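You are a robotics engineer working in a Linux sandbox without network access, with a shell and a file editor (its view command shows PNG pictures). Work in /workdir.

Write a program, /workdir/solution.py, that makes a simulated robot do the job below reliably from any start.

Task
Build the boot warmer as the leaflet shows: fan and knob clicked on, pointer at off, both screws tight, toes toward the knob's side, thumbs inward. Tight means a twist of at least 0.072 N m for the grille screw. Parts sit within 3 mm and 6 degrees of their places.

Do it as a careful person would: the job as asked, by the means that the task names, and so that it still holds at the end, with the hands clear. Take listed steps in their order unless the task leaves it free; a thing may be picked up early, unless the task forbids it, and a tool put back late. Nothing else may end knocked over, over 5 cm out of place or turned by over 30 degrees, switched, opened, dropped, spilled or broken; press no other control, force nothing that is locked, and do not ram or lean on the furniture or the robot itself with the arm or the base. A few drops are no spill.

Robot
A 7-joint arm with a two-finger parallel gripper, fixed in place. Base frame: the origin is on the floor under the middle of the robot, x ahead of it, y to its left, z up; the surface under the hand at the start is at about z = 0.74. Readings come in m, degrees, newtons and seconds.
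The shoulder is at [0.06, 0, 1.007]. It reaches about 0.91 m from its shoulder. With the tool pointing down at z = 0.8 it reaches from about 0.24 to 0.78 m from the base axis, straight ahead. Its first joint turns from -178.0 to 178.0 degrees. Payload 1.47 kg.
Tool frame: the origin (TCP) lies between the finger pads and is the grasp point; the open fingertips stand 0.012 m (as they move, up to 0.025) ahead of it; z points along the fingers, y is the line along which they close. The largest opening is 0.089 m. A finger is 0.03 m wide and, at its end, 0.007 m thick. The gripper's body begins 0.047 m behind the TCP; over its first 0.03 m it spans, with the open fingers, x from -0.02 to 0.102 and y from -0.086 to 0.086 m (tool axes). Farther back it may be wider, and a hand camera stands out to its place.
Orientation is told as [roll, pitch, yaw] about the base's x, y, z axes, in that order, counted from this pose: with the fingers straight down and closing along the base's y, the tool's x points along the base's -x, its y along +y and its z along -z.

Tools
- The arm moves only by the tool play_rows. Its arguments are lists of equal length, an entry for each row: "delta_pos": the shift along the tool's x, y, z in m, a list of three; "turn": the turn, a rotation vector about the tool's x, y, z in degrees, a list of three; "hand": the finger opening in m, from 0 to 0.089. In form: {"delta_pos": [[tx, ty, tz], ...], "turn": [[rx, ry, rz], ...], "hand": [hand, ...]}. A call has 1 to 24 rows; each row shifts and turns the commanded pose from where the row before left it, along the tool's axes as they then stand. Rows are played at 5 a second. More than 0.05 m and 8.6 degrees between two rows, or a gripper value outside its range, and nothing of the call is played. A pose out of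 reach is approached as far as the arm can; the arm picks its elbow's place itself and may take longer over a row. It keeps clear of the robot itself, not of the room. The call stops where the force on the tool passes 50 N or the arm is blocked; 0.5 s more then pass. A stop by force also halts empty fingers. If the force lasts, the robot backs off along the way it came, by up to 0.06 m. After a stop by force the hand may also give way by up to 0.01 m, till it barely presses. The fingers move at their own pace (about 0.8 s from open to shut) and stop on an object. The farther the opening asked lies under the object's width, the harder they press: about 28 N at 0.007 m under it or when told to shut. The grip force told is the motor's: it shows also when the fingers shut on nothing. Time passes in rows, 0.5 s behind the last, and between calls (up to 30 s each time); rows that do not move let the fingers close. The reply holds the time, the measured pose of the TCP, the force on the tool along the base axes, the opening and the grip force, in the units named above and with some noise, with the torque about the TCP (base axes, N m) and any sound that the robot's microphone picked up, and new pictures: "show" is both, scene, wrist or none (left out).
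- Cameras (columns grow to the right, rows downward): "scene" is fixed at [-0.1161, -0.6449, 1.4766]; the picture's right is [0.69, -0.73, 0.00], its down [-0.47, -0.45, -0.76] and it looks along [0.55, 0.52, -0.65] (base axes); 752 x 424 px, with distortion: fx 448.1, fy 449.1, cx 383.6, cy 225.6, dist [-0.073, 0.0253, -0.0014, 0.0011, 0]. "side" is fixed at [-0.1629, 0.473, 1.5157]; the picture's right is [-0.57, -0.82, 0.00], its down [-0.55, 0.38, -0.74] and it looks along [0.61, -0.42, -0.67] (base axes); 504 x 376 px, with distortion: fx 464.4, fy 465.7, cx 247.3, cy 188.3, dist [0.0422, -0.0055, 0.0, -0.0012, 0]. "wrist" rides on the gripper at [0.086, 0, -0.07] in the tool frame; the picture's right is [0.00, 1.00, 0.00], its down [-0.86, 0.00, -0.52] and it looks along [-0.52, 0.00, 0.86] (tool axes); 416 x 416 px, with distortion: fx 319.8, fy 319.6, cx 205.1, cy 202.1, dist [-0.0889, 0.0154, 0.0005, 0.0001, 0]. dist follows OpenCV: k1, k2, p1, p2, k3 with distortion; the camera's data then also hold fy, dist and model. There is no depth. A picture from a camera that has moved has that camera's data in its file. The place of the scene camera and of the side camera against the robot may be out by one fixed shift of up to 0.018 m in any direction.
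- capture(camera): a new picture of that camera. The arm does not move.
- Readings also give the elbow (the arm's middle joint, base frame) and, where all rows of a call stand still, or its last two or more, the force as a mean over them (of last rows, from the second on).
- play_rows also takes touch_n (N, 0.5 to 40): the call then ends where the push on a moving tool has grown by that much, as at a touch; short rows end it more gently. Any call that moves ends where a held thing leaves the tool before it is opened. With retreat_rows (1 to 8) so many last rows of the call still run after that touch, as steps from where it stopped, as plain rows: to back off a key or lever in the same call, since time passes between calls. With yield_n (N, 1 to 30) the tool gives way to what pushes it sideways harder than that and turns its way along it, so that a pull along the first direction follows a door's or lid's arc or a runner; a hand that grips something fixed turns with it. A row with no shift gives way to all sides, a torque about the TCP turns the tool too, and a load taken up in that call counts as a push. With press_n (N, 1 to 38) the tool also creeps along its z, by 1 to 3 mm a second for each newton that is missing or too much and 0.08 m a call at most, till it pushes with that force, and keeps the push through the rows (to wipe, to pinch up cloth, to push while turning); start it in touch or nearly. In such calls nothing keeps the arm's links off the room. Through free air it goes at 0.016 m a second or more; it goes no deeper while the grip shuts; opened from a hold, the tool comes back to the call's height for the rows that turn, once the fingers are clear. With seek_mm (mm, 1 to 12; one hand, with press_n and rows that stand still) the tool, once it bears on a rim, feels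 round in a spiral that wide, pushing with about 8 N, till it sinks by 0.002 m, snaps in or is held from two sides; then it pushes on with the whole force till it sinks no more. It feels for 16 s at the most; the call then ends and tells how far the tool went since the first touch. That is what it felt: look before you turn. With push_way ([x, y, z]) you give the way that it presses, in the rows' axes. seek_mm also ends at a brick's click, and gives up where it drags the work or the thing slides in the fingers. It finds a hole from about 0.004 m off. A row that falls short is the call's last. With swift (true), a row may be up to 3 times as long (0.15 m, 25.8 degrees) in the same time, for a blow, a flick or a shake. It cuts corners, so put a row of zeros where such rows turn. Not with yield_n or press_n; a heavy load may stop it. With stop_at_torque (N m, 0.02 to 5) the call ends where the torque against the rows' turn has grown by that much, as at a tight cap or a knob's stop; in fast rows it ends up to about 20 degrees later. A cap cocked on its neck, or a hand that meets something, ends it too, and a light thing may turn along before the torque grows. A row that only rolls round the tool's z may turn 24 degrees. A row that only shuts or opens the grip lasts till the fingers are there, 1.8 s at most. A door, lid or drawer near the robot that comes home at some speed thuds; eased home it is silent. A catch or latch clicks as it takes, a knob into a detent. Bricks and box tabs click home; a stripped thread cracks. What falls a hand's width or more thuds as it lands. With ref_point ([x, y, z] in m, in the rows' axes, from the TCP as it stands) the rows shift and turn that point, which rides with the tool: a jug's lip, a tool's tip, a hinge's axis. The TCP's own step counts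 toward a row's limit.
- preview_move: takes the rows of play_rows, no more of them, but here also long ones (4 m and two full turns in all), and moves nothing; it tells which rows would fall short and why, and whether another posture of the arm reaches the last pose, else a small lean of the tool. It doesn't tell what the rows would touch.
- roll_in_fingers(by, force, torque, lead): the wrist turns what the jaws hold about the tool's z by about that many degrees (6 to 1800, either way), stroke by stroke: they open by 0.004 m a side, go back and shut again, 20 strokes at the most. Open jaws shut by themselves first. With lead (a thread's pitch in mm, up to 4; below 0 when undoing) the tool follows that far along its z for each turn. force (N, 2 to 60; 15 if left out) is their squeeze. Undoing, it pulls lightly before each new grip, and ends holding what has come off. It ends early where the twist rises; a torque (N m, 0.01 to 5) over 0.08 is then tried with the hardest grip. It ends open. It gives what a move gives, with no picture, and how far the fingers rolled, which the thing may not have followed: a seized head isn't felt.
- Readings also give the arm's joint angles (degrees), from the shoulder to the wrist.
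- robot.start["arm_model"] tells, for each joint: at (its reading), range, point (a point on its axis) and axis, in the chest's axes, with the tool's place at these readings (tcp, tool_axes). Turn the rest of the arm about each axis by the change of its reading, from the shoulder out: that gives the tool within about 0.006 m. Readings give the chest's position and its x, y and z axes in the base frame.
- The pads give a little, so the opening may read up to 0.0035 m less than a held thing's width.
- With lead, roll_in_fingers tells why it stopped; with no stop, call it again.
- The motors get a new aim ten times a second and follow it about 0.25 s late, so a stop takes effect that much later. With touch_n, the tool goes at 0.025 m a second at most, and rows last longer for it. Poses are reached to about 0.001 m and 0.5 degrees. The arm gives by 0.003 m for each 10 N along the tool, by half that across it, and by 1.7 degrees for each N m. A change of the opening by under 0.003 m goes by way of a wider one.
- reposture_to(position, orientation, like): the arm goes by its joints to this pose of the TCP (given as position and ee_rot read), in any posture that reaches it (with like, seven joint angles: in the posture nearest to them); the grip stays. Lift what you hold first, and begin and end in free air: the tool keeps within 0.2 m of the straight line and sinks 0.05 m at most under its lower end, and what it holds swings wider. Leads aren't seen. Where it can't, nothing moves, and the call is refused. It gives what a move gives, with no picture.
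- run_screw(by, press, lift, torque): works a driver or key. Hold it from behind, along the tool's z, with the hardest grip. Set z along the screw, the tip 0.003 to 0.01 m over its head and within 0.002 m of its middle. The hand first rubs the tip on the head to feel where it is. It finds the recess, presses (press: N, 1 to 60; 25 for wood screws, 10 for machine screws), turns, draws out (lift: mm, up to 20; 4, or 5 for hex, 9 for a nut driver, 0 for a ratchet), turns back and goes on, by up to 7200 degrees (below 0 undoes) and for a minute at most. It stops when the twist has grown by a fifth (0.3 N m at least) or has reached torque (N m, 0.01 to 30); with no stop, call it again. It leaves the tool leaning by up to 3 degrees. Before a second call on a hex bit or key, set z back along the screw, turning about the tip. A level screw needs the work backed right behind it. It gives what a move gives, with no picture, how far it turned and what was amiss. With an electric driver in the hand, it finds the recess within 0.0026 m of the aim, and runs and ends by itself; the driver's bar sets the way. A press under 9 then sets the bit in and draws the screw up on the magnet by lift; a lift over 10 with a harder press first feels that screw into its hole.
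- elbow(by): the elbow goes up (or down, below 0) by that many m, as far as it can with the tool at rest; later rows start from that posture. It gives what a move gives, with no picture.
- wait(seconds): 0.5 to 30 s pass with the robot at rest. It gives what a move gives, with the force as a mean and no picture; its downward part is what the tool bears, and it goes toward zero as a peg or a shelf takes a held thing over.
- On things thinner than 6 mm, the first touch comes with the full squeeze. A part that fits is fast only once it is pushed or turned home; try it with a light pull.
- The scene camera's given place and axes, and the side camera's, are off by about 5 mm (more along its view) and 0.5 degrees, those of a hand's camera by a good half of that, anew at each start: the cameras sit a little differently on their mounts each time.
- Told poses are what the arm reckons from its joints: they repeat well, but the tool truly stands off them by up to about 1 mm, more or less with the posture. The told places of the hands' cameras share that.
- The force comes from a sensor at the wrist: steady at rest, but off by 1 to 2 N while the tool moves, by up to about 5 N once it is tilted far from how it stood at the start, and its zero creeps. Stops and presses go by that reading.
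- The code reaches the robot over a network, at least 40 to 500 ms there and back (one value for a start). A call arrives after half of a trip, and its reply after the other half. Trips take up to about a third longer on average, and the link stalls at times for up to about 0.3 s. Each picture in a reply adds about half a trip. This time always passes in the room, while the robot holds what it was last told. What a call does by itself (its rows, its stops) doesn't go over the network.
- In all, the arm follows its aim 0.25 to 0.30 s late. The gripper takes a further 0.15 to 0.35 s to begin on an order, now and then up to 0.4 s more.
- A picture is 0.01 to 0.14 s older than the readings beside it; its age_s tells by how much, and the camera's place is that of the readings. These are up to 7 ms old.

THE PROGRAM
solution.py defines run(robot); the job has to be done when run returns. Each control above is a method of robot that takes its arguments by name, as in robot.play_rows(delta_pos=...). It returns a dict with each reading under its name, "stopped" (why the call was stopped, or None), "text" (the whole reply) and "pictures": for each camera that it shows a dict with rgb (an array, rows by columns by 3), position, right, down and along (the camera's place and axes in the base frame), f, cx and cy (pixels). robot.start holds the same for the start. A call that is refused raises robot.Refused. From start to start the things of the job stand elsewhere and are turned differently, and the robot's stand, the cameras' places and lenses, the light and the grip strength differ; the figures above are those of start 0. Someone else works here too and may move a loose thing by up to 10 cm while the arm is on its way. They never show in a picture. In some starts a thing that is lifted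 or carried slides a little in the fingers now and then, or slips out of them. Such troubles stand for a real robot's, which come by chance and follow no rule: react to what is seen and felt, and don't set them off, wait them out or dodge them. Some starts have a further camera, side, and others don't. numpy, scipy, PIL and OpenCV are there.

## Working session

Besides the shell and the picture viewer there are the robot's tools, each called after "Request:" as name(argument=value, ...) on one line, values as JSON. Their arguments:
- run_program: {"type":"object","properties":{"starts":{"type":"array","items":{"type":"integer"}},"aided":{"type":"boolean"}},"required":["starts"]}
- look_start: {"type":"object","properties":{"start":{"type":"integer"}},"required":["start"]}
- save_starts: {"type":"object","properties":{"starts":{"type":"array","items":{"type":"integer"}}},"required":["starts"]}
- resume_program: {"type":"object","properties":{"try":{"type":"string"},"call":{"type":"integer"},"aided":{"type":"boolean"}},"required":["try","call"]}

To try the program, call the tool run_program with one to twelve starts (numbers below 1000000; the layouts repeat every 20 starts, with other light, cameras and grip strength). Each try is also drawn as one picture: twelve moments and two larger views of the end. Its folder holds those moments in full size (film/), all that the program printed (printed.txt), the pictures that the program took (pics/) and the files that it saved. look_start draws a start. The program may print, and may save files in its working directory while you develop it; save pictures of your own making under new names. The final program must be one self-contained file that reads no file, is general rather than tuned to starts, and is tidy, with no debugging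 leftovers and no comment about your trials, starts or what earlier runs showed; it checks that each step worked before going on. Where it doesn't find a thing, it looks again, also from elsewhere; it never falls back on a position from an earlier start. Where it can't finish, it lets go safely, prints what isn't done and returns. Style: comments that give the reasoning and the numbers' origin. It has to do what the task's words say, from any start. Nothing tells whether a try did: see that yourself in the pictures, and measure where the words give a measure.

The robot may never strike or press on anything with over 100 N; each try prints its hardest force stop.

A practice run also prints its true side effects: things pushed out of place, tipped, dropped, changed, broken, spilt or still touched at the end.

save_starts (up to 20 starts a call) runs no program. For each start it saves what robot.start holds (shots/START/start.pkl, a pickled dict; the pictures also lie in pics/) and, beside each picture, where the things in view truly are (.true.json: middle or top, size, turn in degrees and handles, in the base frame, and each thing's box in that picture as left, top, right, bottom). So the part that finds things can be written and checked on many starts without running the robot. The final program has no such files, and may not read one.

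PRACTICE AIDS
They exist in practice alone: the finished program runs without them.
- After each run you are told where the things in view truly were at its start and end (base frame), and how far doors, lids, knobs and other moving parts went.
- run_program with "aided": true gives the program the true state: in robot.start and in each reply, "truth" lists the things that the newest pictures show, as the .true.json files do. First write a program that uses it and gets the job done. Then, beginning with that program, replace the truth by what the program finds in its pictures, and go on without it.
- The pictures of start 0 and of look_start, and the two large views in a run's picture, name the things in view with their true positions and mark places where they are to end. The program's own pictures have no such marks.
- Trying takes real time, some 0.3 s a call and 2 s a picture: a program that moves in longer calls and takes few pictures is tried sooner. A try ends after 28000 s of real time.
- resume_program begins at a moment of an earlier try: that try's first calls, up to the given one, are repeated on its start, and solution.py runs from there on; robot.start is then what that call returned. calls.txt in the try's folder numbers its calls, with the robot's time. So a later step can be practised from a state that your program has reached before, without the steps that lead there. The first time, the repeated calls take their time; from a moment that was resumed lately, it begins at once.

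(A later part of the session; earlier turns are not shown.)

```bash
cd /workdir && ls && wc -l src/*.py && cat src/a_geom.py src/b0_hand.py
```

```text
C.sh
L.sh
__pycache__
bcal.py
build.py
camlib.py
cstat.py
devlib.py
devtail.py
drvlib.py
lib.py
m1.py
m2.py
m3.py
m4.py
mfit.py
mont.py
ov.py
pics
res.py
runs
shots
sl.sh
solution.py
src
start0
t1.py
t2.py
t3.py
t4.py
t5.py
t6.py
t7.py
t8.py
t9.py
v
x_drv.py
x_log.py
x_res.py
   155 src/a_geom.py
    55 src/b0_hand.py
   257 src/c_edges.py
   132 src/d_parts.py
   330 src/e_find.py
   152 src/f_arm.py
   273 src/g_plan.py
    28 src/h_steps.py
   282 src/i_handling.py
   306 src/j_job.py
  1970 total
import collections
import functools
import itertools

import cv2
import numpy as np
from scipy.spatial import ConvexHull
from scipy.spatial.transform import Rotation

MM = 0.001
UP = np.array([0.0, 0.0, 1.0])


# ---------------------------------------------------------------- geometry
# A pose is a 4 x 4 matrix. Lengths are in m and angles in degrees.

def pose(position=(0, 0, 0), axes=None):
    out = np.eye(4)
    out[:3, 3] = position
    if axes is not None:
        out[:3, :3] = axes
    return out


def rotation(vector):
    """The matrix of a rotation vector in degrees."""
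    return cv2.Rodrigues(np.radians(np.asarray(vector, float)))[0]


def rotation_vector(axes):
    return Rotation.from_matrix(axes).as_rotvec(degrees=True)


def spin(yaw, position=(0, 0, 0)):
    return pose(position, rotation([0, 0, yaw]))


def inverse(frame):
    return pose(-frame[:3, :3].T @ frame[:3, 3], frame[:3, :3].T)


def carry(frame, points):
    """Points given in a frame, told in the frame's parent."""
    return np.asarray(points, float) @ frame[:3, :3].T + frame[:3, 3]


def shifted(frame, by):
    return pose(frame[:3, 3] + by, frame[:3, :3])


def heading(vector):
    return np.degrees(np.arctan2(vector[1], vector[0]))


def wrap(angle, period=360.0):
    return (angle + period / 2) % period - period / 2


def unit(vector):
    return vector / np.linalg.norm(vector, axis=-1, keepdims=True)


def angle_between(a, b):
    return np.degrees(np.arccos(np.clip(unit(np.asarray(a, float)) @ unit(np.asarray(b, float)), -1, 1)))


def apart(a, b):
    """The level distance between two poses."""
    return np.linalg.norm(a[:2, 3] - b[:2, 3])


def nudged(frame, step):
    """The pose shifted by step[:3] and turned about its origin by step[3:] (radians), in the parent's axes."""
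    return pose(frame[:3, 3] + step[:3], rotation(np.degrees(step[3:])) @ frame[:3, :3])


class Solid:
    """A convex body: its corners, its face planes, and its edges with the two faces that meet in each."""

    def __init__(self, points):
        points = np.asarray(points, float)
        hull = ConvexHull(points)
        self.corners, self.triangles = points[hull.vertices], points[hull.simplices]
        self.planes = np.unique(hull.equations.round(6), axis=0)
        ends, faces = [], []
        for face, (simplex, neighbours) in enumerate(zip(hull.simplices, hull.neighbors)):
            for opposite, other in enumerate(neighbours):
                pair = hull.equations[[face, other], :3]
                if other > face and pair[0] @ pair[1] < 0.99999:
                    ends.append(points[np.delete(simplex, opposite)])
                    faces.append(pair)
        self.ends, self.faces = np.array(ends), np.array(faces)

    def distance(self, points):
        """How far points lie outside; near corners it tells too little, which errs on the safe side."""
        return (points @ self.planes[:, :3].T + self.planes[:, 3]).max(-1)

    def surface(self, spacing):
        """Points all over the body, about spacing apart."""
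        points = [self.corners]
        for a, b, c in self.triangles:
            count = int(np.ceil(1.5 * max(np.linalg.norm([b - a, c - a, c - b], axis=1)) / spacing))
            s, t = (grid.ravel() for grid in np.meshgrid(*[np.linspace(0, 1, count + 1)] * 2))
            points.append((a + np.outer(s, b - a) + np.outer(t, c - a))[s + t < 1.001])
        points = np.vstack(points)
        kept = np.unique(np.round(points / spacing).astype(int), axis=0, return_index=True)[1]
        return np.vstack([self.corners, points[kept]])

    def hides(self, eye, points, swell):
        """Whether the body, grown by swell, lies between the eye and each point."""
        start = self.planes[:, :3] @ eye + self.planes[:, 3] - swell
        slope = (points - eye) @ self.planes[:, :3].T
        crossing = -start / np.where(np.abs(slope) < 1e-12, 1e-12, slope)
        enter = np.where(slope < 0, crossing, 0).max(1)
        leave = np.where(slope >= 0, crossing, 1).min(1)
        return enter < np.minimum(leave, 1)


def oblong(width, depth, z, radius=0.0, x=0.0, y=0.0, steps=3):
    """The corners (m) of a level rectangle given in mm, rounded by radius, counter-clockwise."""
    points = []
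    for quarter, (sx, sy) in enumerate([(1, 1), (-1, 1), (-1, -1), (1, -1)]):
        for angle in np.radians(90 * quarter + np.linspace(0, 90, steps + 1 if radius else 1)):
            points.append([x + sx * (width / 2 - radius) + radius * np.cos(angle),
                           y + sy * (depth / 2 - radius) + radius * np.sin(angle), z])
    return np.array(points) * MM


def circle(diameter, z, x=0.0, y=0.0, steps=20):
    angles = np.linspace(0, 2 * np.pi, steps, endpoint=False)
    return np.stack([x + diameter / 2 * np.cos(angles), y + diameter / 2 * np.sin(angles),
                     np.full(steps, z)], 1) * MM


def loft(*outlines):
    return Solid(np.vstack(outlines))


def block(width, depth, low, high, radius=0.0, x=0.0, y=0.0):
    return loft(oblong(width, depth, low, radius, x, y), oblong(width, depth, high, radius, x, y))


def cylinder(diameter, low, high, x=0.0, y=0.0):
    return loft(circle(diameter, low, x, y), circle(diameter, high, x, y))


def along_edges(ends, spacing):
    """Evenly spread points on line segments: the points, their directions, and each one's segment."""
    span = ends[:, 1] - ends[:, 0]
    length = np.linalg.norm(span, axis=1)
    total = np.cumsum(length)
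    at = np.arange(spacing / 2, total[-1], spacing) if len(ends) else np.zeros(0)
    index = np.searchsorted(total, at)
    way = span[index] / length[index, None]
    return ends[index, 1] - way * (total[index] - at)[:, None], way, index
# ---------------------------------------------------------------- the hand's shape
# Sizes are in mm in the tool frame, from the robot's description and from pictures of the hand.

SHOULDER = np.array([0.06, 0.0, 1.007])
WIDE_OPEN = 0.089
CAMERA = pose([0.0862, 0.0, -0.0695], rotation([0, -31.14, 0]) @ rotation([0, 0, 90]))  # the hand camera's told place
PAD_HALF_WIDTH, PAD_LENGTH, PALM = 15 * MM, 42 * MM, -46.5 * MM
# The palm, the housing, the camera, its bracket, and a box opposite the camera.
BODY = [block(42, 108, -80, -46.5), cylinder(84, -250, -77), block(40, 36, -102, -64, x=90), block(50, 20, -140, -85, x=58),
        block(24, 40, -140, -86, x=-48)]


def tip_depth(opening):
    """How far the fingertips stand ahead of the TCP. They ride on 55 mm links: 12 mm open, 25 mm shut."""
    return 0.012 + 0.055 * (np.sqrt(1 - ((opening / 2 - 0.009) / 0.055) ** 2) - 0.7643)


@functools.cache
def fingers_at(millimetres):
    half, tip = millimetres / 2, tip_depth(millimetres * MM) / MM
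    pads = [solid for side in (-1, 1) for solid in (block(30, 7, tip - 42, tip, y=side * (half + 3.5)),
                                                    block(30, 14, tip - 42, tip - 7, y=side * (half + 7.5)))]
    links = [loft(oblong(22, 17, tip - 40, y=side * (half + 10)), oblong(22, 17, tip - 54, y=side * (half + 10)),
                  oblong(22, 1, tip - 72, y=side * (half + 41)), oblong(22, 1, tip - 84, y=side * (half + 41)),
                  oblong(22, 14, -62, y=side * 20)) for side in (-1, 1)]
    return pads, links


def finger_solids(opening):
    return sum(fingers_at(round(opening / MM)), [])


class OpenFingers:
    """The straight stretches of the open fingers' outline, as the hand camera sees it."""

    middle, radius = np.zeros(3), 0.05

    def __init__(self, opening):
        inner = opening / 2 / MM
        ends = MM * np.array([[[14.7, inner + 8.3, 8.7], [14.7, inner + 8.3, -4.3]], [[14.7, inner + 3, 10.7], [14.7, inner + 7.6, 10.7]],
                              [[10.5, inner, 9.5], [-10.5, inner, 9.5]], [[-13.5, inner, 5.5], [-13.5, inner, -24.5]],
                              [[14.7, inner + 9.3, -9.3], [14.7, inner + 9.3, -16.3]]])
        self.ends = np.concatenate([ends, ends * [1, -1, 1]])

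    def edges(self, eye, spacing):
        points = np.concatenate([np.linspace(*ends, 12) for ends in self.ends])
        return points, np.repeat(unit(self.ends[:, 1] - self.ends[:, 0]), 12, 0), np.zeros(len(points))


@functools.cache
def hand_points(millimetres):
    """Groups of points all over the hand, each with the room that it needs for being sparse and less well known."""
    pads, links = fingers_at(millimetres)
    return [(np.vstack([solid.surface(spacing * MM) for solid in solids]), extra * MM)
            for solids, spacing, extra in [(pads, 3.5, 0), (links, 6, 1), (BODY[:1], 6, 0), (BODY[1:], 12, 6)]]
```

```bash
cd /workdir && cat src/c_edges.py src/d_parts.py
```

```text
# ---------------------------------------------------------------- pictures and edge fitting

# The wood's usual tint (see Picture.tint), and the parts' hues against it as measured in the hand camera.
WOOD = np.array([0.22, 0.36, 4.7])
TINTS = {"grey": (-0.19, -0.28), "blue": (-0.6, -0.85), "purple": (0.25, -1.05), "orange": (0.43, 0.5),
         "yellow": (-0.04, 0.8), "green": (-0.85, 0.19)}


def ramp(value, none, full):
    return np.clip((value - none) / (full - none), 0, 1)


class Picture:
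    """A picture with its camera. frame is the camera's pose: x right, y down, z along the view."""

    def __init__(self, data, opening=None):
        self.data, self.rgb = data, np.asarray(data["rgb"])[..., :3]
        self.size = np.array(self.rgb.shape[1::-1])
        self.focal = np.array([data["f"], data.get("fy", data["f"])], float)
        self.centre = np.array([data["cx"], data["cy"]], float)
        self.dist = np.array(data.get("dist", [0] * 5), float)
        axes = Rotation.from_matrix(np.array([data["right"], data["down"], data["along"]]).T).as_matrix()
        self.told = pose(data["position"], axes)
        self.frame = self.told
        self.opening = opening  # given for a picture in which the fingers are in the way
        self.tool = None if opening is None else self.told @ inverse(CAMERA)
        self.cache = {}

    @property
    def eye(self):
        return self.frame[:3, 3]

    def project(self, points):
        seen = (np.asarray(points, float) - self.eye) @ self.frame[:3, :3]
        depth = np.maximum(seen[..., 2], 1e-3)
        x, y = np.clip(seen[..., 0] / depth, -3, 3), np.clip(seen[..., 1] / depth, -3, 3)
        k1, k2, p1, p2, k3 = self.dist
        r2 = np.minimum(x * x + y * y, 1.5)  # the lens polynomial means nothing far outside the picture
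        gain = 1 + r2 * (k1 + r2 * (k2 + r2 * k3))
        return np.stack([x * gain + 2 * p1 * x * y + p2 * (r2 + 2 * x * x),
                         y * gain + p1 * (r2 + 2 * y * y) + 2 * p2 * x * y], -1) * self.focal + self.centre

    def rays(self, pixels):
        flat = (np.asarray(pixels, float).reshape(-1, 1, 2) - self.centre) / self.focal
        flat = cv2.undistortPoints(flat, np.eye(3), self.dist).reshape(-1, 2)
        return unit(np.c_[flat, np.ones(len(flat))] @ self.frame[:3, :3].T)

    def on_level(self, pixels, z):
        rays = self.rays(pixels)
        return self.eye + rays * ((z - self.eye[2]) / np.minimum(rays[:, 2:], -1e-3))

    def paint(self, mask, corners, value=1):
        """Fills the outline of a convex body's corners into a mask."""
        if np.all((corners - self.eye) @ self.frame[:3, 2] > 0.01):
            outline = cv2.convexHull((self.project(corners) * 8).round().astype(np.int32))
            cv2.fillConvexPoly(mask, outline, value, shift=3)

    def overlap(self, shape, frame, other, where):
        """Whether the spheres round two shapes overlap as seen from here."""
        one, two = carry(frame, shape.middle) - self.eye, carry(where, other.middle) - self.eye
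        spans = np.arcsin(np.minimum([shape.radius / np.linalg.norm(one), other.radius / np.linalg.norm(two)], 1))
        return spans[1] > 1.5 or angle_between(one, two) < np.degrees(spans.sum())

    def shows(self, points):
        """Which points lie in the picture, clear of the fingers."""
        return ((points - self.eye) @ self.frame[:3, 2] > 0.02) & (self.sample(self.clear, self.project(points)) > 0)

    @property
    def clear(self):
        """1 where the picture is not taken up by the robot's own fingers."""
        if "clear" not in self.cache:
            mask = np.zeros(self.rgb.shape[:2], np.uint8)
            if self.tool is not None:
                for solid in finger_solids(self.opening):
                    self.paint(mask, carry(self.tool, solid.corners))
            self.cache["clear"] = 1 - cv2.dilate(mask, np.ones((7, 7), np.uint8))
        return self.cache["clear"]

    def sample(self, image, pixels):
        """Values of an image between its pixels; 0 outside it."""
        flat = np.asarray(pixels, np.float32).reshape(-1, 2)
        padded = np.zeros((-(-max(len(flat), 1) // 1024) * 1024, 2), np.float32)
        padded[:len(flat)] = flat
        values = cv2.remap(image, padded.reshape(-1, 1024, 2), None, cv2.INTER_LINEAR)
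        return values.reshape((-1,) + image.shape[2:])[:len(flat)].reshape(pixels.shape[:-1] + image.shape[2:])

    @property
    def opponent(self):
        """Brightness and two colour differences. Brightness counts half, since shadows change it most."""
        if "opponent" not in self.cache:
            mix = np.array([[0.17, 0.17, 0.16], [0.8, -1.0, 0.0], [0.0, 0.72, -1.0]], np.float32)
            self.cache["opponent"] = cv2.GaussianBlur(self.rgb.astype(np.float32) @ mix.T, (0, 0), 0.7)
        return self.cache["opponent"]

    @property
    def tint(self):
        """log(R/G), log(G/B) and log brightness, each less the wood's, which takes out colour cast and exposure."""
        if "tint" not in self.cache:
            logs = np.log(cv2.GaussianBlur(self.rgb.astype(np.float32), (0, 0), 0.7) + 6)
            tint = np.dstack([logs[..., 0] - logs[..., 1], logs[..., 1] - logs[..., 2], logs.mean(2)])
            woody = np.all(np.abs(tint - WOOD) < [0.15, 0.2, 0.9], 2)
            self.cache["tint"] = tint - (np.median(tint[woody], 0) if woody.mean() > 0.04 else WOOD).astype(np.float32)
        return self.cache["tint"]

    def likeness(self, colour):
        """From 0 to 1 for each pixel, how much it looks like that colour."""
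        if colour not in self.cache:
            hue, light = self.tint[..., :2], self.tint[..., 2]
            if colour in ("wood", "pale"):
                value = ramp(np.linalg.norm(hue - np.float32([0.02, 0.04]), axis=2), 0.28, 0.18)
                if colour == "pale":
                    around = cv2.medianBlur(np.uint8(np.clip(128 + 80 * np.where(value > 0.5, light, 0), 0, 255)), 121)
                    value = value * ramp(light - (around.astype(np.float32) - 128) / 80, 0.08, 0.25)
            else:
                aim = np.float32(TINTS["grey" if colour == "dark" else colour])
                along = hue @ aim / (aim @ aim)
                aside = np.linalg.norm(hue - along[..., None] * aim, axis=2)
                if colour in ("grey", "dark"):
                    value = ramp(along, 0.35, 0.7) * ramp(along, 2.0, 1.6) * ramp(aside, 0.22, 0.12)
                    value = value * (ramp(light, -1.1, -0.7) if colour == "grey" else ramp(light, -0.2, -0.5))
                else:
                    start = 0.45 if colour == "blue" else 0.25  # grey lies a third of the way from wood to blue
                    value = ramp(along, start, start + 0.25) * ramp(aside / np.maximum(along, 0.3) / np.linalg.norm(aim), 0.45, 0.25)
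            self.cache[colour] = value.astype(np.float32)
        return self.cache[colour]


class Mark:
    """A closed line on a level face. sign is 1 if it is darker inside, -1 if lighter, 0 if either."""

    def __init__(self, outline, sign=0, facing=1):
        self.ends = np.stack([outline, np.roll(outline, -1, 0)], 1)
        self.sign, self.facing = sign, facing


class Shape:
    """A thing as convex solids, with marks drawn on them."""

    def __init__(self, solids, marks=()):
        self.solids, self.marks = list(solids), list(marks)
        self.corners = np.vstack([solid.corners for solid in self.solids])
        self.middle = (self.corners.min(0) + self.corners.max(0)) / 2
        self.radius = np.linalg.norm(self.corners - self.middle, axis=1).max()

    def skin(self):
        return np.vstack([solid.surface(np.clip(self.radius / 10, 2 * MM, 5 * MM)) for solid in self.solids])

    def distance(self, points):
        return np.min([solid.distance(points) for solid in self.solids], 0)

    def edges(self, eye, spacing):
        """Points on the outlines, sharp creases and marks seen from eye: points, directions, signs."""
        found = []
        for solid in self.solids:
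            front = np.einsum("efk,ek->ef", solid.faces, eye - solid.ends[:, 0]) > 0
            sharp = np.einsum("ek,ek->e", solid.faces[:, 0], solid.faces[:, 1]) < 0.3
            ends = solid.ends[(front[:, 0] != front[:, 1]) | (front.all(1) & sharp)]
            points, ways, _ = along_edges(ends, spacing)
            seen = np.ones(len(points), bool)
            for other in self.solids:
                if other is not solid:
                    seen &= ~other.hides(eye, points, 0.3 * MM)
            found.append((points[seen], ways[seen], np.zeros(seen.sum())))
        for mark in self.marks:
            if (eye[2] - mark.ends[0, 0, 2]) * mark.facing > 0.25 * np.linalg.norm(eye - mark.ends[0, 0]):
                points, ways, _ = along_edges(mark.ends, spacing)
                seen = np.ones(len(points), bool)
                for solid in self.solids:
                    seen &= ~solid.hides(eye, points + mark.facing * 0.3 * MM * UP, 0)
                found.append((points[seen], ways[seen] * mark.facing, np.full(seen.sum(), mark.sign)))
        return [np.concatenate(column) for column in zip(*found)]


class Edges:
    """A shape's edge points in one picture, each with the offset (px) to the edge that the picture shows there."""

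    def __init__(self, picture, shape, frame, reach, others=()):
        eye = carry(inverse(frame), picture.eye)
        spacing = max(3.0 * np.linalg.norm(eye - shape.middle) / picture.focal[0], shape.radius / 60)
        points, ways, signs = shape.edges(eye, spacing)
        placed = carry(frame, points)
        pixels = picture.project(placed)
        along = picture.project(placed + 1e-4 * ways @ frame[:3, :3].T) - pixels
        use = np.all((pixels > 5) & (pixels < picture.size - 6), 1) & (np.linalg.norm(along, axis=1) > 1e-4)
        screens = [(other.solids, where, 1.5 * MM) for other, where in others if picture.overlap(shape, frame, other, where)]
        screens += [] if picture.tool is None else [(finger_solids(picture.opening), picture.tool, 0.6 * MM)]
        for solids, where, swell in screens:
            back = inverse(where)
            for solid in solids:
                use &= ~solid.hides(carry(back, picture.eye), carry(back, placed), swell)
        self.picture, self.points, pixels, along = picture, points[use], pixels[use], unit(along[use])
        self.normals = np.stack([-along[:, 1], along[:, 0]], 1)

        steps = np.arange(-reach - 1.5, reach + 1.51, 0.5)
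        grid = pixels[:, None] + steps[:, None] * self.normals[:, None]
        profile = sum(picture.sample(picture.opponent, grid + k * along[:, None]) for k in (-1, 0, 1)) / 3
        slope, steps = (profile[:, 3:] - profile[:, :-3]) / 1.5, (steps[3:] + steps[:-3]) / 2
        signs = signs[use, None]
        strength = np.where(signs == 0, np.linalg.norm(slope, axis=2), 2 * signs * slope[..., 0])
        left, mid, right = strength[:, :-2], strength[:, 1:-1], strength[:, 2:]
        # Of several edges the nearer is preferred, unless a farther one is much stronger.
        merit = np.sqrt(np.maximum(mid, 0)) * np.exp(-0.5 * (steps[1:-1] / reach) ** 2) * ((mid >= left) & (mid > right))
        best, rows = merit.argmax(1), np.arange(len(pixels))
        left, mid, right = left[rows, best], mid[rows, best], right[rows, best]
        self.offsets = steps[best + 1] + 0.25 * np.clip((left - right) / np.minimum(left - 2 * mid + right, -1e-6), -1, 1)
        self.targets = pixels + self.offsets[:, None] * self.normals
        # Grain makes slopes of up to 2 grey levels per pixel; from 8 on an edge counts in full.
        self.weights = np.clip((mid - 2) / 6, 0, 1) * (merit[rows, best] > 0)

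    def misses(self, frame):
        return np.einsum("nk,nk->n", self.picture.project(carry(frame, self.points)) - self.targets, self.normals)


LEVEL = np.eye(6)[[0, 1, 5]]  # the ways a thing can move on a level surface


def robust_step(misses, weights, count, scale, stiffness):
    """Gauss-Newton with Cauchy weights on misses(step); stiffness pulls each parameter toward no change."""
    step = np.zeros(count)
    rest = misses(step)
    slopes = np.stack([(misses(1e-5 * way) - rest) / 1e-5 for way in np.eye(count)], 1)
    for _ in range(6):
        weighted = slopes.T * (weights / (1 + ((rest + slopes @ step) / scale) ** 2))
        step = -np.linalg.solve(weighted @ slopes + np.diag(stiffness), weighted @ rest)
    return step


def borne_out(shape, frame, pictures, others=()):
    """The share of a shape's visible edge that the pictures bear out to within 1 px."""
    edges = [Edges(picture, shape, frame, 2, others) for picture in pictures]
    agreed = np.concatenate([np.minimum(2 * e.weights, 1) * (np.abs(e.offsets) < 1) for e in edges])
    return agreed.mean() if len(agreed) else 0.0


def fit(shape, frame, pictures, freedom=LEVEL, reaches=(5, 3, 2, 2), others=()):
    """Moves a pose along the given freedoms till the shape's edges lie on those in the pictures.

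    Gives the pose and the share of the shape's visible edge that the pictures bear out to within 1 px.
    """
    # What the edges leave undecided stays as it is: 10 mm or 0.5 rad cost as much as one pixel.
    stiffness = np.abs(freedom) @ np.array([1e4] * 3 + [4.0] * 3)
    for reach in reaches:
        edges = [Edges(picture, shape, frame, reach, others) for picture in pictures]
        weights = np.concatenate([e.weights for e in edges])
        if weights.sum() < 4:
            return frame, 0.0

        def misses(step):
            return np.concatenate([e.misses(nudged(frame, step @ freedom)) for e in edges])

        step = robust_step(misses, weights, len(freedom), max(0.5, reach / 4), stiffness)
        share = np.mean(np.minimum(2 * weights, 1) * (np.abs(misses(step)) < 1))
        frame = nudged(frame, step @ freedom)
    return frame, share
# ---------------------------------------------------------------- the kit
# All sizes are in mm, measured from close pictures of the parts. A part's origin is the middle of its foot.

TABLE = 0.74
DECK = 55 * MM  # the base's top over the bench


class Grip:
    """Two opposite faces for the pads: the line of closing (degrees from the part's x), the width between
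    the faces, their span sideways and upward, and how far their middle lies along the line of closing.
    Faces that are not firm are rounded; they serve to move a part on the bench, but not to fit it."""

    def __init__(self, way, width, span, height, middle=0.0, cost=0.0, firm=True):
        self.axis = rotation([0, 0, way])[:, 0]
        self.width, self.cost, self.firm = width * MM, cost, firm
        sideways = np.cross(UP, self.axis)
        self.face = MM * np.array([middle * self.axis + s * sideways + z * UP
                                   for s in np.linspace(*span, 9) for z in np.linspace(*height, 13)])
        self.size = MM * np.array([span[1] - span[0], height[1] - height[0]])


def round_grips(width, height):
    return [Grip(way, width, (-1, 1), height) for way in range(0, 180, 30)]


class Kind:
    """A sort of thing. turns is how often it looks the same in one turn (0: round), and tinted lists
    the solids that show its colour. stands are the poses in which it is laid out on the bench."""

    def __init__(self, name, count, colour, shape, turns, grips=(), tinted=None, stands=(np.eye(4),), body=None,
                 reversible=False):
        self.name, self.count, self.colour, self.shape, self.turns = name, count, colour, shape, turns
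        self.grips, self.stands, self.body, self.reversible = grips, list(stands), body or shape, reversible
        self.tinted = range(len(shape.solids)) if tinted is None else tinted

    def falls(self):
        """The other poses in which it can come to rest: on those faces of its hull that hold its middle lowest."""
        planes = Solid(self.shape.corners).planes
        heights = -(planes[:, :3] @ self.shape.middle + planes[:, 3])
        taken, found = [-stand[2, :3] for stand in self.stands], []
        for index in np.argsort(heights):
            down = planes[index, :3]
            if heights[index] > heights[planes[:, :3] @ down > np.cos(np.radians(25))].min() + 1e-6:
                continue
            twins = [rotation([0, 0, turn]) @ down for turn in np.arange(0, 360, 360 / (self.turns or 36))]
            twins += [twin * [1, -1, -1] for twin in twins] * self.reversible
            if all(angle_between(twin, other) > 20 for twin in twins for other in taken):
                taken.append(down)
                axes = Rotation.align_vectors([-UP], [down])[0].as_matrix()
                found.append(pose(UP * -(self.shape.corners @ axes[2]).min(), axes))
        return found


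def tube_kind(name, width, depth, height):
    shape = Shape([loft(*[oblong(width - inset, depth - inset, z, 3.5)
                          for inset, z in [(2, 0), (0, 3.5), (0, height - 3.5), (2, height)]])],
                  [Mark(oblong(width - 6.8, depth - 6.8, z), 1, facing) for z, facing in [(height, 1), (0, -1)]])
    return Kind(name, 2, "grey", shape, 2, reversible=True,
                grips=[Grip(90, depth, (4 - width / 2, width / 2 - 4), (4, height - 4)),
                       Grip(0, width, (4 - depth / 2, depth / 2 - 4), (4, height - 4))])


def driver_section(diameter, behind):
    return circle(diameter, -behind, steps=16)


FAN = Kind("fan wheel", 1, "grey", Shape(
    [loft(circle(16, 0), circle(16, 23), circle(14, 24))]
    + [Solid(carry(spin(turn), np.vstack([oblong(17.6, 1.5, 0.5, x=15.8, y=3), oblong(17.6, 1.5, 10.2, x=15.8, y=-3)])))
       for turn in range(0, 360, 60)]), 6, round_grips(16, (12, 23)))
FILTER = Kind("filter pad", 1, "green", Shape(
    [loft(*[oblong(side, side, z) for side, z in [(54.4, 0), (58, 1.8), (58, 14.2), (54.4, 16)]])]), 4,
    [Grip(way, 58, (-27, 27), (2, 14)) for way in (0, 90)], reversible=True)
GRILLE = Kind("grille", 1, "grey", Shape(
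    [block(66, 66, 0, 12), block(22, 108, 0, 4), block(8, 36, 12, 25)],
    [Mark(oblong(58, 4.4, 12, y=8.9 * slot)) for slot in range(-3, 4)] + [Mark(circle(6.2, 4, y=y)) for y in (-44, 44)]),
    2, [Grip(0, 8, (-17, 17), (13, 24)), Grip(90, 36, (-3, 3), (13, 24), cost=1.5),
        Grip(0, 66, (-31, 31), (1, 11), cost=1.5)])
# A screw stands on its tip, on the bench or 7 mm higher in a hole of the wooden block.
SCREW = Kind("screw", 2, "grey", Shape([loft(circle(8.7, 16), circle(8.7, 18.3), circle(6, 20)), cylinder(4.8, 0, 16)]),
             0, round_grips(8.7, (14.5, 18.5)))
IN_BLOCK = 7 * MM
# The knob's pointer is the white bar toward its -x.
KNOB = Kind("knob", 1, "orange", Shape([loft(circle(32, 0), circle(32, 18.3), circle(30, 20))],
                                       [Mark(oblong(14, 4, 20, x=-8.8), -1)]), 1, round_grips(32, (2, 18)))
POD = Kind("scent pod", 2, "purple", Shape([block(40, 30, 0, 12), block(6, 16, 12, 36)]), 2,
           [Grip(0, 6, (-7, 7), (22, 35)), Grip(90, 16, (-2, 2), (22, 35), cost=0.5),
            Grip(90, 30, (-18, 18), (1, 11), cost=1), Grip(0, 40, (-13, 13), (1, 11), cost=1)])
BOOT_TUBE = tube_kind("boot tube", 40, 30, 110)
GLOVE_TUBE = tube_kind("glove tube", 25, 19, 65)
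COLLAR = Kind("drip collar", 2, "blue", Shape([block(58, 50, 0, 12, 4)],
                                              [Mark(oblong(51.6, 43.6, 12)), Mark(oblong(41.5, 31.5, 0), facing=-1)]), 2,
              [Grip(90, 50, (-25, 25), (1, 11)), Grip(0, 58, (-21, 21), (1, 11))])
# The boot nozzle's toe is toward its -y, the glove nozzle's thumb toward its +x.
BOOT = Kind("boot nozzle", 2, "orange", Shape(
    [block(46, 36, 0, 24, 1.5), loft(oblong(46, 36, 24, 1.5), oblong(47.2, 52.3, 42, 13.6, y=-5.8),
                                     oblong(32.8, 61, 55.8, 16.3, y=-21.7), oblong(27.3, 32.3, 60, 10.5, y=-32))],
    [Mark(oblong(2, 18, 60, x=x, y=-31.7), 1) for x in (-6, 0, 6)]), 1,
    [Grip(0, 47, (-16, 14), (10, 44)), Grip(90, 72.6, (-5, 5), (40, 57), middle=-15.9, cost=4, firm=False)])
GLOVE = Kind("glove nozzle", 2, "yellow", Shape(
    [block(30.5, 26, 0, 19.2, 1.5),
     loft(oblong(30.5, 26, 19.2, 1.5), oblong(38, 17.8, 44.3, 4.7), oblong(28.9, 10.3, 64.5, 2), oblong(17.3, 8.2, 70, 3.5)),
     loft(*[carry(pose(np.array(end) * MM, rotation([0, 40.5, 0])), circle(11, 0, steps=12))
            for end in [(14.5, 0, 29), (29.3, 0, 46.3)]])]), 1,
    [Grip(90, 26, (-13, 13), (2, 19)), Grip(0, 52.5, (-3, 3), (39, 47), middle=7.2, cost=4, firm=False)])
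# The driver's origin is where the shaft leaves the handle, and its z runs to the tip. Neck and cap are yellow.
# It lies on handle and tip, which sets its axis 13.3 mm high and 3.2 degrees downhill.
SHAFT = 101 * MM
DRIVER = Kind("screwdriver", 1, "yellow", Shape(
    [loft(*[driver_section(*section) for section in sections]) for sections in [
        [(19.4, 0), (26.4, 5), (24, 22)], [(33, 83), (32, 92), (26.7, 97.5), (13.6, 100.5)],
        [(24, 22), (31.8, 44), (33, 83)], [(1, -101), (5.5, -96), (5.5, 0)]]]), 1,
    tinted=(0, 1), stands=[pose(UP * 13.3 * MM, rotation([0, 93.2, 0]))])
BLOCK = Kind("wooden block", 1, "pale", Shape([block(80, 36, 0, 16, 4)], [Mark(circle(4.6, 16, x), 1) for x in (-20, 20)]), 2)

# Large things are looked for first, so that a piece of one is not taken for a small one.
LOOSE_KINDS = [BOOT, GLOVE, DRIVER, FILTER, COLLAR, POD, KNOB, BOOT_TUBE, GRILLE, FAN, GLOVE_TUBE, BLOCK, SCREW]

# The base's origin is the middle of its top; its knob is toward -y. The fingers can enter the fan's pocket.
BOOT_SOCKETS, GLOVE_SOCKETS = [(-92, 51), (92, 51)], [(-92, -40), (92, -40)]
POCKET, SCREW_HOLES, KNOB_SHAFT = (0, 15), [(0, -29), (0, 59)], (0, -66)
BASE = Kind("base", 1, "dark", Shape(
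    [block(270, 180, -55, 0, 14)],
    [Mark(oblong(40.8, 30.8, 0, 0, *at), 1) for at in BOOT_SOCKETS] + [Mark(oblong(25.8, 19.8, 0, 0, *at), 1) for at in GLOVE_SOCKETS]
    + [Mark(oblong(58.8, 58.8, 0, 0, *POCKET), 1)]), 1,
    body=Shape([block(106, 180, -55, 0, x=x) for x in (-82, 82)] + [block(58, 76, -55, 0, y=-52), block(58, 46, -55, 0, y=67),
                                                                    block(58, 58, -55, -33, y=15)]))
# The leaflet is an A3 card that leans back by 30 degrees; its origin is the middle of its lower edge.
LEAN = np.tan(np.radians(30))
LEAFLET = Kind("leaflet", 1, "grey", Shape([loft(oblong(420, 3, 0, y=1.5), oblong(420, 3, 257, y=1.5 + 257 * LEAN))]), 1,
               body=Shape([loft(oblong(424, 220, 0, y=108), oblong(424, 70, 262, y=33 + 262 * LEAN))]))
```

```bash
cd /workdir && cat src/e_find.py
```

```text
# ---------------------------------------------------------------- finding things

CELL = 5 * MM
CHART = np.stack(np.meshgrid(np.arange(-0.5, 1.1, CELL), np.arange(-1.0, 1.1, CELL)), -1)  # a plan of the room's near part


def chart(pictures, z, colour):
    """How a colour shows on the level z in plan: its mean and its best over the pictures that see each cell."""
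    points = np.dstack([CHART, np.full(CHART.shape[:2], z)])
    total, count, best = np.zeros((3,) + CHART.shape[:2], np.float32)
    for picture in pictures:
        pixels = picture.project(points)
        ahead = unit(points - picture.eye) @ picture.frame[:3, 2] > 0.65
        seen = ahead * (picture.sample(picture.clear, pixels) > 0)
        value = seen * picture.sample(picture.likeness(colour), pixels)
        total, count, best = total + value, count + seen, np.maximum(best, value)
    return np.where(count > 0, total / np.maximum(count, 1), 0.5), np.where(count > 0, best, 0.5)


def best_match(probes, yaws, allowed):
    """The level pose at which sets of probe points (plan, points) read most from their plans, and the mean reading."""
    best = (-np.inf, None)
    for yaw in yaws:
        total = 0
        for plan, points in probes:
            cells = np.round(carry(spin(yaw), points)[:, :2] / CELL).astype(int)
            half = np.abs(cells).max()
            kernel = np.zeros((2 * half + 1,) * 2, np.float32)
            np.add.at(kernel, (cells[:, 1] + half, cells[:, 0] + half), 1 / len(cells) / len(probes))
            total = total + cv2.filter2D(plan.astype(np.float32), -1, kernel)
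        cell = np.unravel_index(np.argmax(total * allowed), allowed.shape)
        if total[cell] > best[0]:
            best = (total[cell], spin(yaw, [*CHART[cell], TABLE]))
    return best[::-1]


def around(outline, spacing=CELL):
    return along_edges(Mark(outline).ends, spacing)[0]


def sight_base(pictures):
    """The base's rough pose, but for a half turn: a dark oblong with wood all round. Also how well that fits, up to 1."""
    top = np.vstack([around(oblong(270 - inset, 180 - inset, 0)) for inset in (20, 50, 110)])
    probes = [(chart(pictures, TABLE + DECK, "dark")[0], top),
              (chart(pictures, TABLE + DECK, "wood")[1], around(oblong(300, 210, 0)))]
    frame, match = best_match(probes, range(0, 180, 4), np.linalg.norm(CHART, axis=2) < 0.85)
    return shifted(frame, DECK * UP), match


def find_base(pictures, others=()):
    """The base's pose from the hand's pictures; the sockets tell which way round it stands."""
    rough = sight_base(pictures)[0]
    return max((fit(BASE.shape, rough @ spin(turn), pictures, reaches=(10, 6, 4, 3, 2), others=others) for turn in (0, 180)),
               key=lambda found: found[1])


def find_leaflet(pictures, base):
    """The leaflet's pose: a leaning oblong that hides the wood, somewhere behind the base."""
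    across = np.linspace(-0.2, 0.2, 60)
    probes = [(chart(pictures, TABLE, "wood")[1], np.array([[x, -0.012, 0] for x in across]))]
    for height in (0.01, 0.06, 0.12):
        wood = chart(pictures, TABLE + height, "wood")[0]
        probes += [(1 - wood, np.array([[x, height * LEAN, 0] for x in across])),
                   (wood, np.array([[x, height * LEAN, 0] for x in (-0.23, -0.22, 0.22, 0.23)]))]
    outward = unit(base[:2, 3])
    behind = (CHART - base[:2, 3]) @ outward
    frame, _ = best_match(probes, heading(outward) - 90 + np.arange(-40, 41, 2), (behind > 0.1) & (behind < 0.45))
    return fit(LEAFLET.shape, frame, pictures, reaches=(6, 4, 3, 2))


def calibrate(stations, wide, base):
    """Where the hand camera truly sits against its told place, and the base's pose.

    At each station the tool has turned on the spot over the base, which shows where its axis runs. The fingers
    tell the rest; they stand out sharply where the wide pictures, with their changing ground, are laid over each other.
    """
    fingers = Picture(dict(wide[0].data, rgb=np.uint8(np.percentile([picture.rgb for picture in wide], 70, axis=0))))
    outline, views = OpenFingers(np.mean([picture.opening for picture in wide])), sum(stations, [])
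    # The unknowns: the camera's shift and turn, the base's move, and the arm's own error at each station.
    # They are expected within 3 mm and 0.3 degrees, freely, and within 0.5 mm; so much costs as much as 2 pixels.
    spread = np.array([3 * MM] * 3 + [0.005] * 3 + [1.0] * 3 + [0.5 * MM] * 3 * len(stations))
    values = np.zeros(len(spread))

    def place(values):
        mount = nudged(np.eye(4), values[:6])
        fingers.frame = CAMERA @ mount
        for station, error in zip(stations, values[9:].reshape(-1, 3)):
            for picture in station:
                picture.frame = shifted(picture.told @ mount, error)
        return mount, nudged(base, values[6:9] @ LEVEL)

    for reach in (14, 10, 8, 6, 4, 3, 2, 2):
        placed = place(values)[1]
        edges = [Edges(picture, BASE.shape, placed, reach) for picture in views]
        own = Edges(fingers, outline, np.eye(4), 1.5 * reach - 1)

        def misses(step):
            moved = place(values + step)[1]
            return np.concatenate([e.misses(moved) for e in edges] + [own.misses(np.eye(4)), 0.1 * (values + step) / spread])

        weights = np.concatenate([e.weights for e in edges] + [3 * own.weights, np.full(len(spread), 400)])
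        values = values + robust_step(misses, weights, len(values), max(0.4, reach / 5), 1 / spread ** 2)
    return place(values)


class Thing:
    def __init__(self, kind, frame, score=1.0):
        self.kind, self.frame, self.score = kind, frame, score
        self.fitted = False  # whether it has been built in

    @property
    def middle(self):
        return carry(self.frame, self.kind.shape.middle)


def stamp(picture, kind, frame):
    """A thing drawn small: the corner of its patch in the picture, where it shows its colour, and a ring round it."""
    pixels = [picture.project(carry(frame, solid.corners)) for solid in kind.shape.solids]
    corner = np.floor(np.vstack(pixels).min(0)).astype(int) - 5
    size = np.ceil(np.vstack(pixels).max(0)).astype(int) + 6 - corner
    patch = np.zeros(size[::-1], np.uint8)
    eye = carry(inverse(frame), picture.eye)
    outlines = [(outline, 2 if index in kind.tinted else 1) for index, outline in enumerate(pixels)]
    outlines += [(picture.project(carry(frame, mark.ends[:, 0])), 1) for mark in kind.shape.marks
                 if (eye[2] - mark.ends[0, 0, 2]) * mark.facing > 0]
    for outline, value in outlines:
        cv2.fillConvexPoly(patch, cv2.convexHull(((outline - corner) * 8).round().astype(np.int32)), value, shift=3)
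    return corner, patch == 2, (cv2.dilate(patch, np.ones((9, 9), np.uint8)) > 0) & (patch == 0)


def window(image, corner, shape, outside):
    """A patch of an image, which may reach over its border."""
    shift = np.float32([[1, 0, -corner[0]], [0, 1, -corner[1]]])
    return cv2.warpAffine(image, shift, tuple(map(int, shape[::-1])), flags=cv2.INTER_NEAREST, borderValue=outside)


def colour_match(kind, frame, pictures, open_masks):
    """How much of a thing's outline its colour fills, less how much of the ring round it, where the masks are open."""
    sums = np.zeros(4)
    for picture, mask in zip(pictures, open_masks):
        corner, inside, ring = stamp(picture, kind, frame)
        value = window(picture.likeness(kind.colour), corner, inside.shape, 0)
        counted = window(mask, corner, inside.shape, 0) > 0
        sums += [value[inside & counted].sum(), (inside & counted).sum(), value[ring & counted].sum(), (ring & counted).sum()]
        sums[1] += 0.15 * (inside & ~counted).sum()  # what is hidden is poor evidence
    return sums[0] / max(sums[1], 1) - sums[2] / max(sums[3], 1)


def guesses(picture, mask, kind, rests, level):
    """Rough poses of a kind in one picture: its drawing, at every turn, is slid over each patch of its colour."""
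    value = np.where(mask > 0, picture.likeness(kind.colour), 0.3).astype(np.float32)
    patches = cv2.morphologyEx(np.uint8(value > 0.5), cv2.MORPH_CLOSE, np.ones((3, 3), np.uint8))
    _, _, stats, centres = cv2.connectedComponentsWithStats(patches)
    found = []
    for (left, top, width, height, area), centre in zip(stats[1:], centres[1:]):
        for rest in rests if area >= 5 else ():
            tinted = np.vstack([kind.shape.solids[index].corners for index in kind.tinted[:1 if kind is DRIVER else None]])
            anchor = (tinted.min(0) + tinted.max(0)) / 2
            z = level + carry(rest, anchor)[2]
            spot = picture.on_level(centre, z)[0]
            if np.linalg.norm(spot - picture.eye) > 0.7:
                continue
            upright = rest[2, 2] > 0.99
            period = 360 / kind.turns if upright and kind.turns else 1 if upright else 360
            peaks = []
            for yaw in np.arange(0, period, 12):
                turned = spin(yaw) @ rest
                frame = shifted(turned, spot - carry(turned, anchor))
                corner, inside, ring = stamp(picture, kind, frame)
                if not 0.2 * inside.sum() < area < 5 * inside.sum() + 60:
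                    if yaw == 0 and not 0.1 * inside.sum() < area < 10 * inside.sum() + 60:
                        break
                    continue
                play = np.array([width, height]) // 2 + 3
                scores = cv2.matchTemplate(window(value, corner - play, np.add(inside.shape, 2 * play[::-1]), 0.3),
                                           np.float32(inside / inside.sum() - ring / ring.sum()), cv2.TM_CCORR)
                _, score, _, at = cv2.minMaxLoc(scores)
                peaks.append((score, yaw, shifted(frame, picture.on_level(centre + at - play, z)[0] - spot)))
            kept = []
            for score, yaw, frame in sorted(peaks, key=lambda peak: -peak[0]):
                if score > 0.2 and len(kept) < 2 and all(abs(wrap(yaw - other, period)) > 0.24 * period for other in kept):
                    kept.append(yaw)
                    found.append((score, frame))
    return found


class Bench:
    """What is known to stand on the bench."""

    def __init__(self, base, leaflet, pictures):
        self.base, self.leaflet, self.things = Thing(BASE, base), Thing(LEAFLET, leaflet), []
        # The bench top is the hull of the wood that adjoins the base.
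        self.bare = chart(pictures, TABLE, "wood")[1] > 0.6
        _, labels = cv2.connectedComponents(cv2.morphologyEx(np.uint8(self.bare), cv2.MORPH_OPEN, np.ones((3, 3), np.uint8)))
        near = np.bincount(labels[np.linalg.norm(CHART - base[:2, 3], axis=2) < 0.3])
        cells = CHART[np.isin(labels, 1 + np.flatnonzero(near[1:] > 100))]
        self.top = Solid([[x, y, z] for x, y in cells[ConvexHull(cells).vertices] for z in (TABLE - 1, TABLE + 1)])

    def all(self, but=()):
        return [thing for thing in [self.base, self.leaflet] + self.things if thing not in but]

    def shapes(self, but=()):
        return [(thing.kind.shape, thing.frame) for thing in self.all(but)]

    def of(self, kind):
        return [thing for thing in self.things if thing.kind is kind]

    def unexplained(self, picture, but=(), held=()):
        """1 where a picture shows the bench top and no known thing."""
        if "bench" not in picture.cache:
            grid = np.dstack(np.meshgrid(*[np.arange(1.5, size, 4) for size in picture.size]))
            over = self.top.distance(picture.on_level(grid, TABLE + 0.01)).reshape(grid.shape[:2]) < 0
            picture.cache["bench"] = cv2.resize(np.uint8(over), None, fx=4, fy=4)[:picture.size[1], :picture.size[0]]
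        known = np.zeros_like(picture.clear)
        for shape, frame in self.shapes(but) + list(held):
            for solid in shape.solids:
                picture.paint(known, carry(frame, solid.corners))
        return picture.clear & picture.cache["bench"] & (1 - cv2.dilate(known, np.ones((5, 5), np.uint8)))

    def judge(self, kind, frame, pictures, masks, but=(), reaches=(5, 3, 2)):
        """A rough pose refined in the pictures that show it, as a thing with a score up to 1."""
        freedom = LEVEL[:2] if kind.turns == 0 and abs(frame[2, 2]) > 0.99 else LEVEL
        used = [index for index, picture in enumerate(pictures) if picture.shows(carry(frame, kind.shape.skin)).mean() > 0.5]
        used = sorted(used, key=lambda index: np.linalg.norm(pictures[index].eye - frame[:3, 3]))[:4]
        if not used:
            return Thing(kind, frame, 0.0)
        pictures, masks = [pictures[index] for index in used], [masks[index] for index in used]
        frame, share = fit(kind.shape, frame, pictures, freedom, reaches, self.shapes(but))
        # Grey sides can take on the wood's tint, so a long outline that fits very well makes up for the colour.
        colour = max(colour_match(kind, frame, pictures, masks), 0 if kind is SCREW else share - 0.33, 0)
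        return Thing(kind, frame, np.sqrt(share * colour))

    def in_view(self, thing, picture):
        """The share of a thing that a picture can show, and a mask of the pixels that tell about it."""
        points = carry(thing.frame, thing.kind.shape.skin[::3])
        seen, harmless = picture.shows(points), [thing]
        for other in self.all(but=[thing]):
            hidden, back = np.zeros(len(points), bool), inverse(other.frame)
            if picture.overlap(thing.kind.shape, thing.frame, other.kind.shape, other.frame):
                for solid in other.kind.shape.solids:
                    hidden |= solid.hides(carry(back, picture.eye), carry(back, points), -MM)
            seen &= ~hidden
            if other.kind is BLOCK or (hidden.mean() < 0.1 and other.kind.colour != thing.kind.colour):
                harmless.append(other)
        return seen.mean(), self.unexplained(picture, harmless)

    def review(self, picture, target=None):
        """Brings the loose things that a close picture shows up to date, and forgets those that have gone.

        Gives the forgotten ones. The target must be borne out, or it is forgotten too.
        """
        gone = []
        for thing in [thing for thing in self.things if not thing.fitted]:
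            if thing is not target and np.linalg.norm(thing.middle - picture.eye) > 0.36:
                continue
            share, mask = self.in_view(thing, picture)
            if share < 0.75 and thing is not target:
                continue
            starts = [thing.frame]
            if thing is target:
                # One edge is easily taken for the next, and some parts look nearly the same from behind.
                starts += [shifted(thing.frame, 4 * MM * spin(way)[:3, 0]) for way in range(0, 360, 90)]
                starts += [turned(thing, 180)] * (thing.kind in (GLOVE, KNOB))
            again = max((self.judge(thing.kind, start, [picture], [mask], [thing], reaches=(8, 5, 3, 2)) for start in starts),
                        key=lambda found: found.score)
            if again.score > 0.4:
                thing.frame, thing.score = again.frame, again.score
            elif thing is target or again.score < 0.15:
                gone.append(thing)
        self.things = [thing for thing in self.things if thing not in gone]
        return gone

    def move_base(self, frame):
        for thing in self.things:
            if thing.fitted:
                thing.frame = frame @ inverse(self.base.frame) @ thing.frame
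        self.base.frame = frame

    def missing(self):
        return [kind for kind in LOOSE_KINDS if len(self.of(kind)) < kind.count]

    def clashes(self, thing):
        """Whether a thing would stand out of the arm's reach, off the bench or inside another."""
        points = carry(thing.frame, np.vstack([thing.kind.shape.corners, thing.kind.shape.middle]))
        return np.linalg.norm(thing.middle - SHOULDER) > 0.96 or self.top.distance(thing.middle) > 0 or any(
            other.kind.body.distance(carry(inverse(other.frame), points)).min() < -4 * MM
            for other in self.all() if {other.kind, thing.kind} != {BLOCK, SCREW})

    def search(self, pictures, kinds, fallen=False):
        """Adds what the pictures show of missing things, as laid out or also as they may have fallen, on bench or base."""
        for kind in kinds:
            blocks, found = self.of(BLOCK) if kind is SCREW else [], []
            for level, under in [(TABLE, blocks)] + [(TABLE + DECK, [self.base])] * fallen:
                masks = [self.unexplained(picture, under) for picture in pictures]
                rough = [guess for picture, mask in zip(pictures, masks)
                         for guess in guesses(picture, mask, kind, kind.stands + kind.falls * fallen, level)]
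                if level == TABLE:
                    rough += [(1.0, holder.frame @ pose([x * MM, 0, IN_BLOCK])) for holder in blocks for x in (-20, 20)]
                else:
                    rough = [(score, frame) for score, frame in rough
                             if BASE.shape.distance(carry(inverse(self.base.frame) @ frame, kind.shape.middle) * [1, 1, 0] - MM * UP) < 0]
                tried = []
                for _, frame in sorted(rough, key=lambda guess: -guess[0]):
                    if len(tried) < (50 if fallen else 16) and not any(alike(kind, frame, other) for other in tried):
                        tried.append(frame)
                        found.append(self.judge(kind, frame, pictures, masks))
            for thing in sorted(found, key=lambda thing: -thing.score):
                if thing.score > 0.4 and len(self.of(kind)) < kind.count and not self.clashes(thing) \
                        and all(np.linalg.norm(thing.middle - other.middle) > 0.008 for other in self.of(kind)):
                    self.things.append(thing)


def turned(thing, by):
    """A thing's pose, turned about the upright through its middle."""
    return spin(by, thing.middle) @ pose(-thing.middle) @ thing.frame


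def twins(kind):
    """The poses, in its own frame, in which a thing looks the same."""
    turns = [spin(turn) for turn in np.arange(0, 360, 360 / (kind.turns or 12))]
    over = pose(2 * kind.shape.middle[2] * UP, rotation([180, 0, 0]))
    return turns + [turn @ over for turn in turns] * kind.reversible


def alike(kind, one, other, shift=4 * MM, turn=15):
    """Whether two poses of a thing are much the same."""
    if np.linalg.norm(carry(one, kind.shape.middle) - carry(other, kind.shape.middle)) > shift:
        return False
    between = (inverse(one) @ other)[:3, :3]
    return max(np.sum(twin[:3, :3] * between) for twin in twins(kind)) > 1 + 2 * np.cos(np.radians(turn))
```

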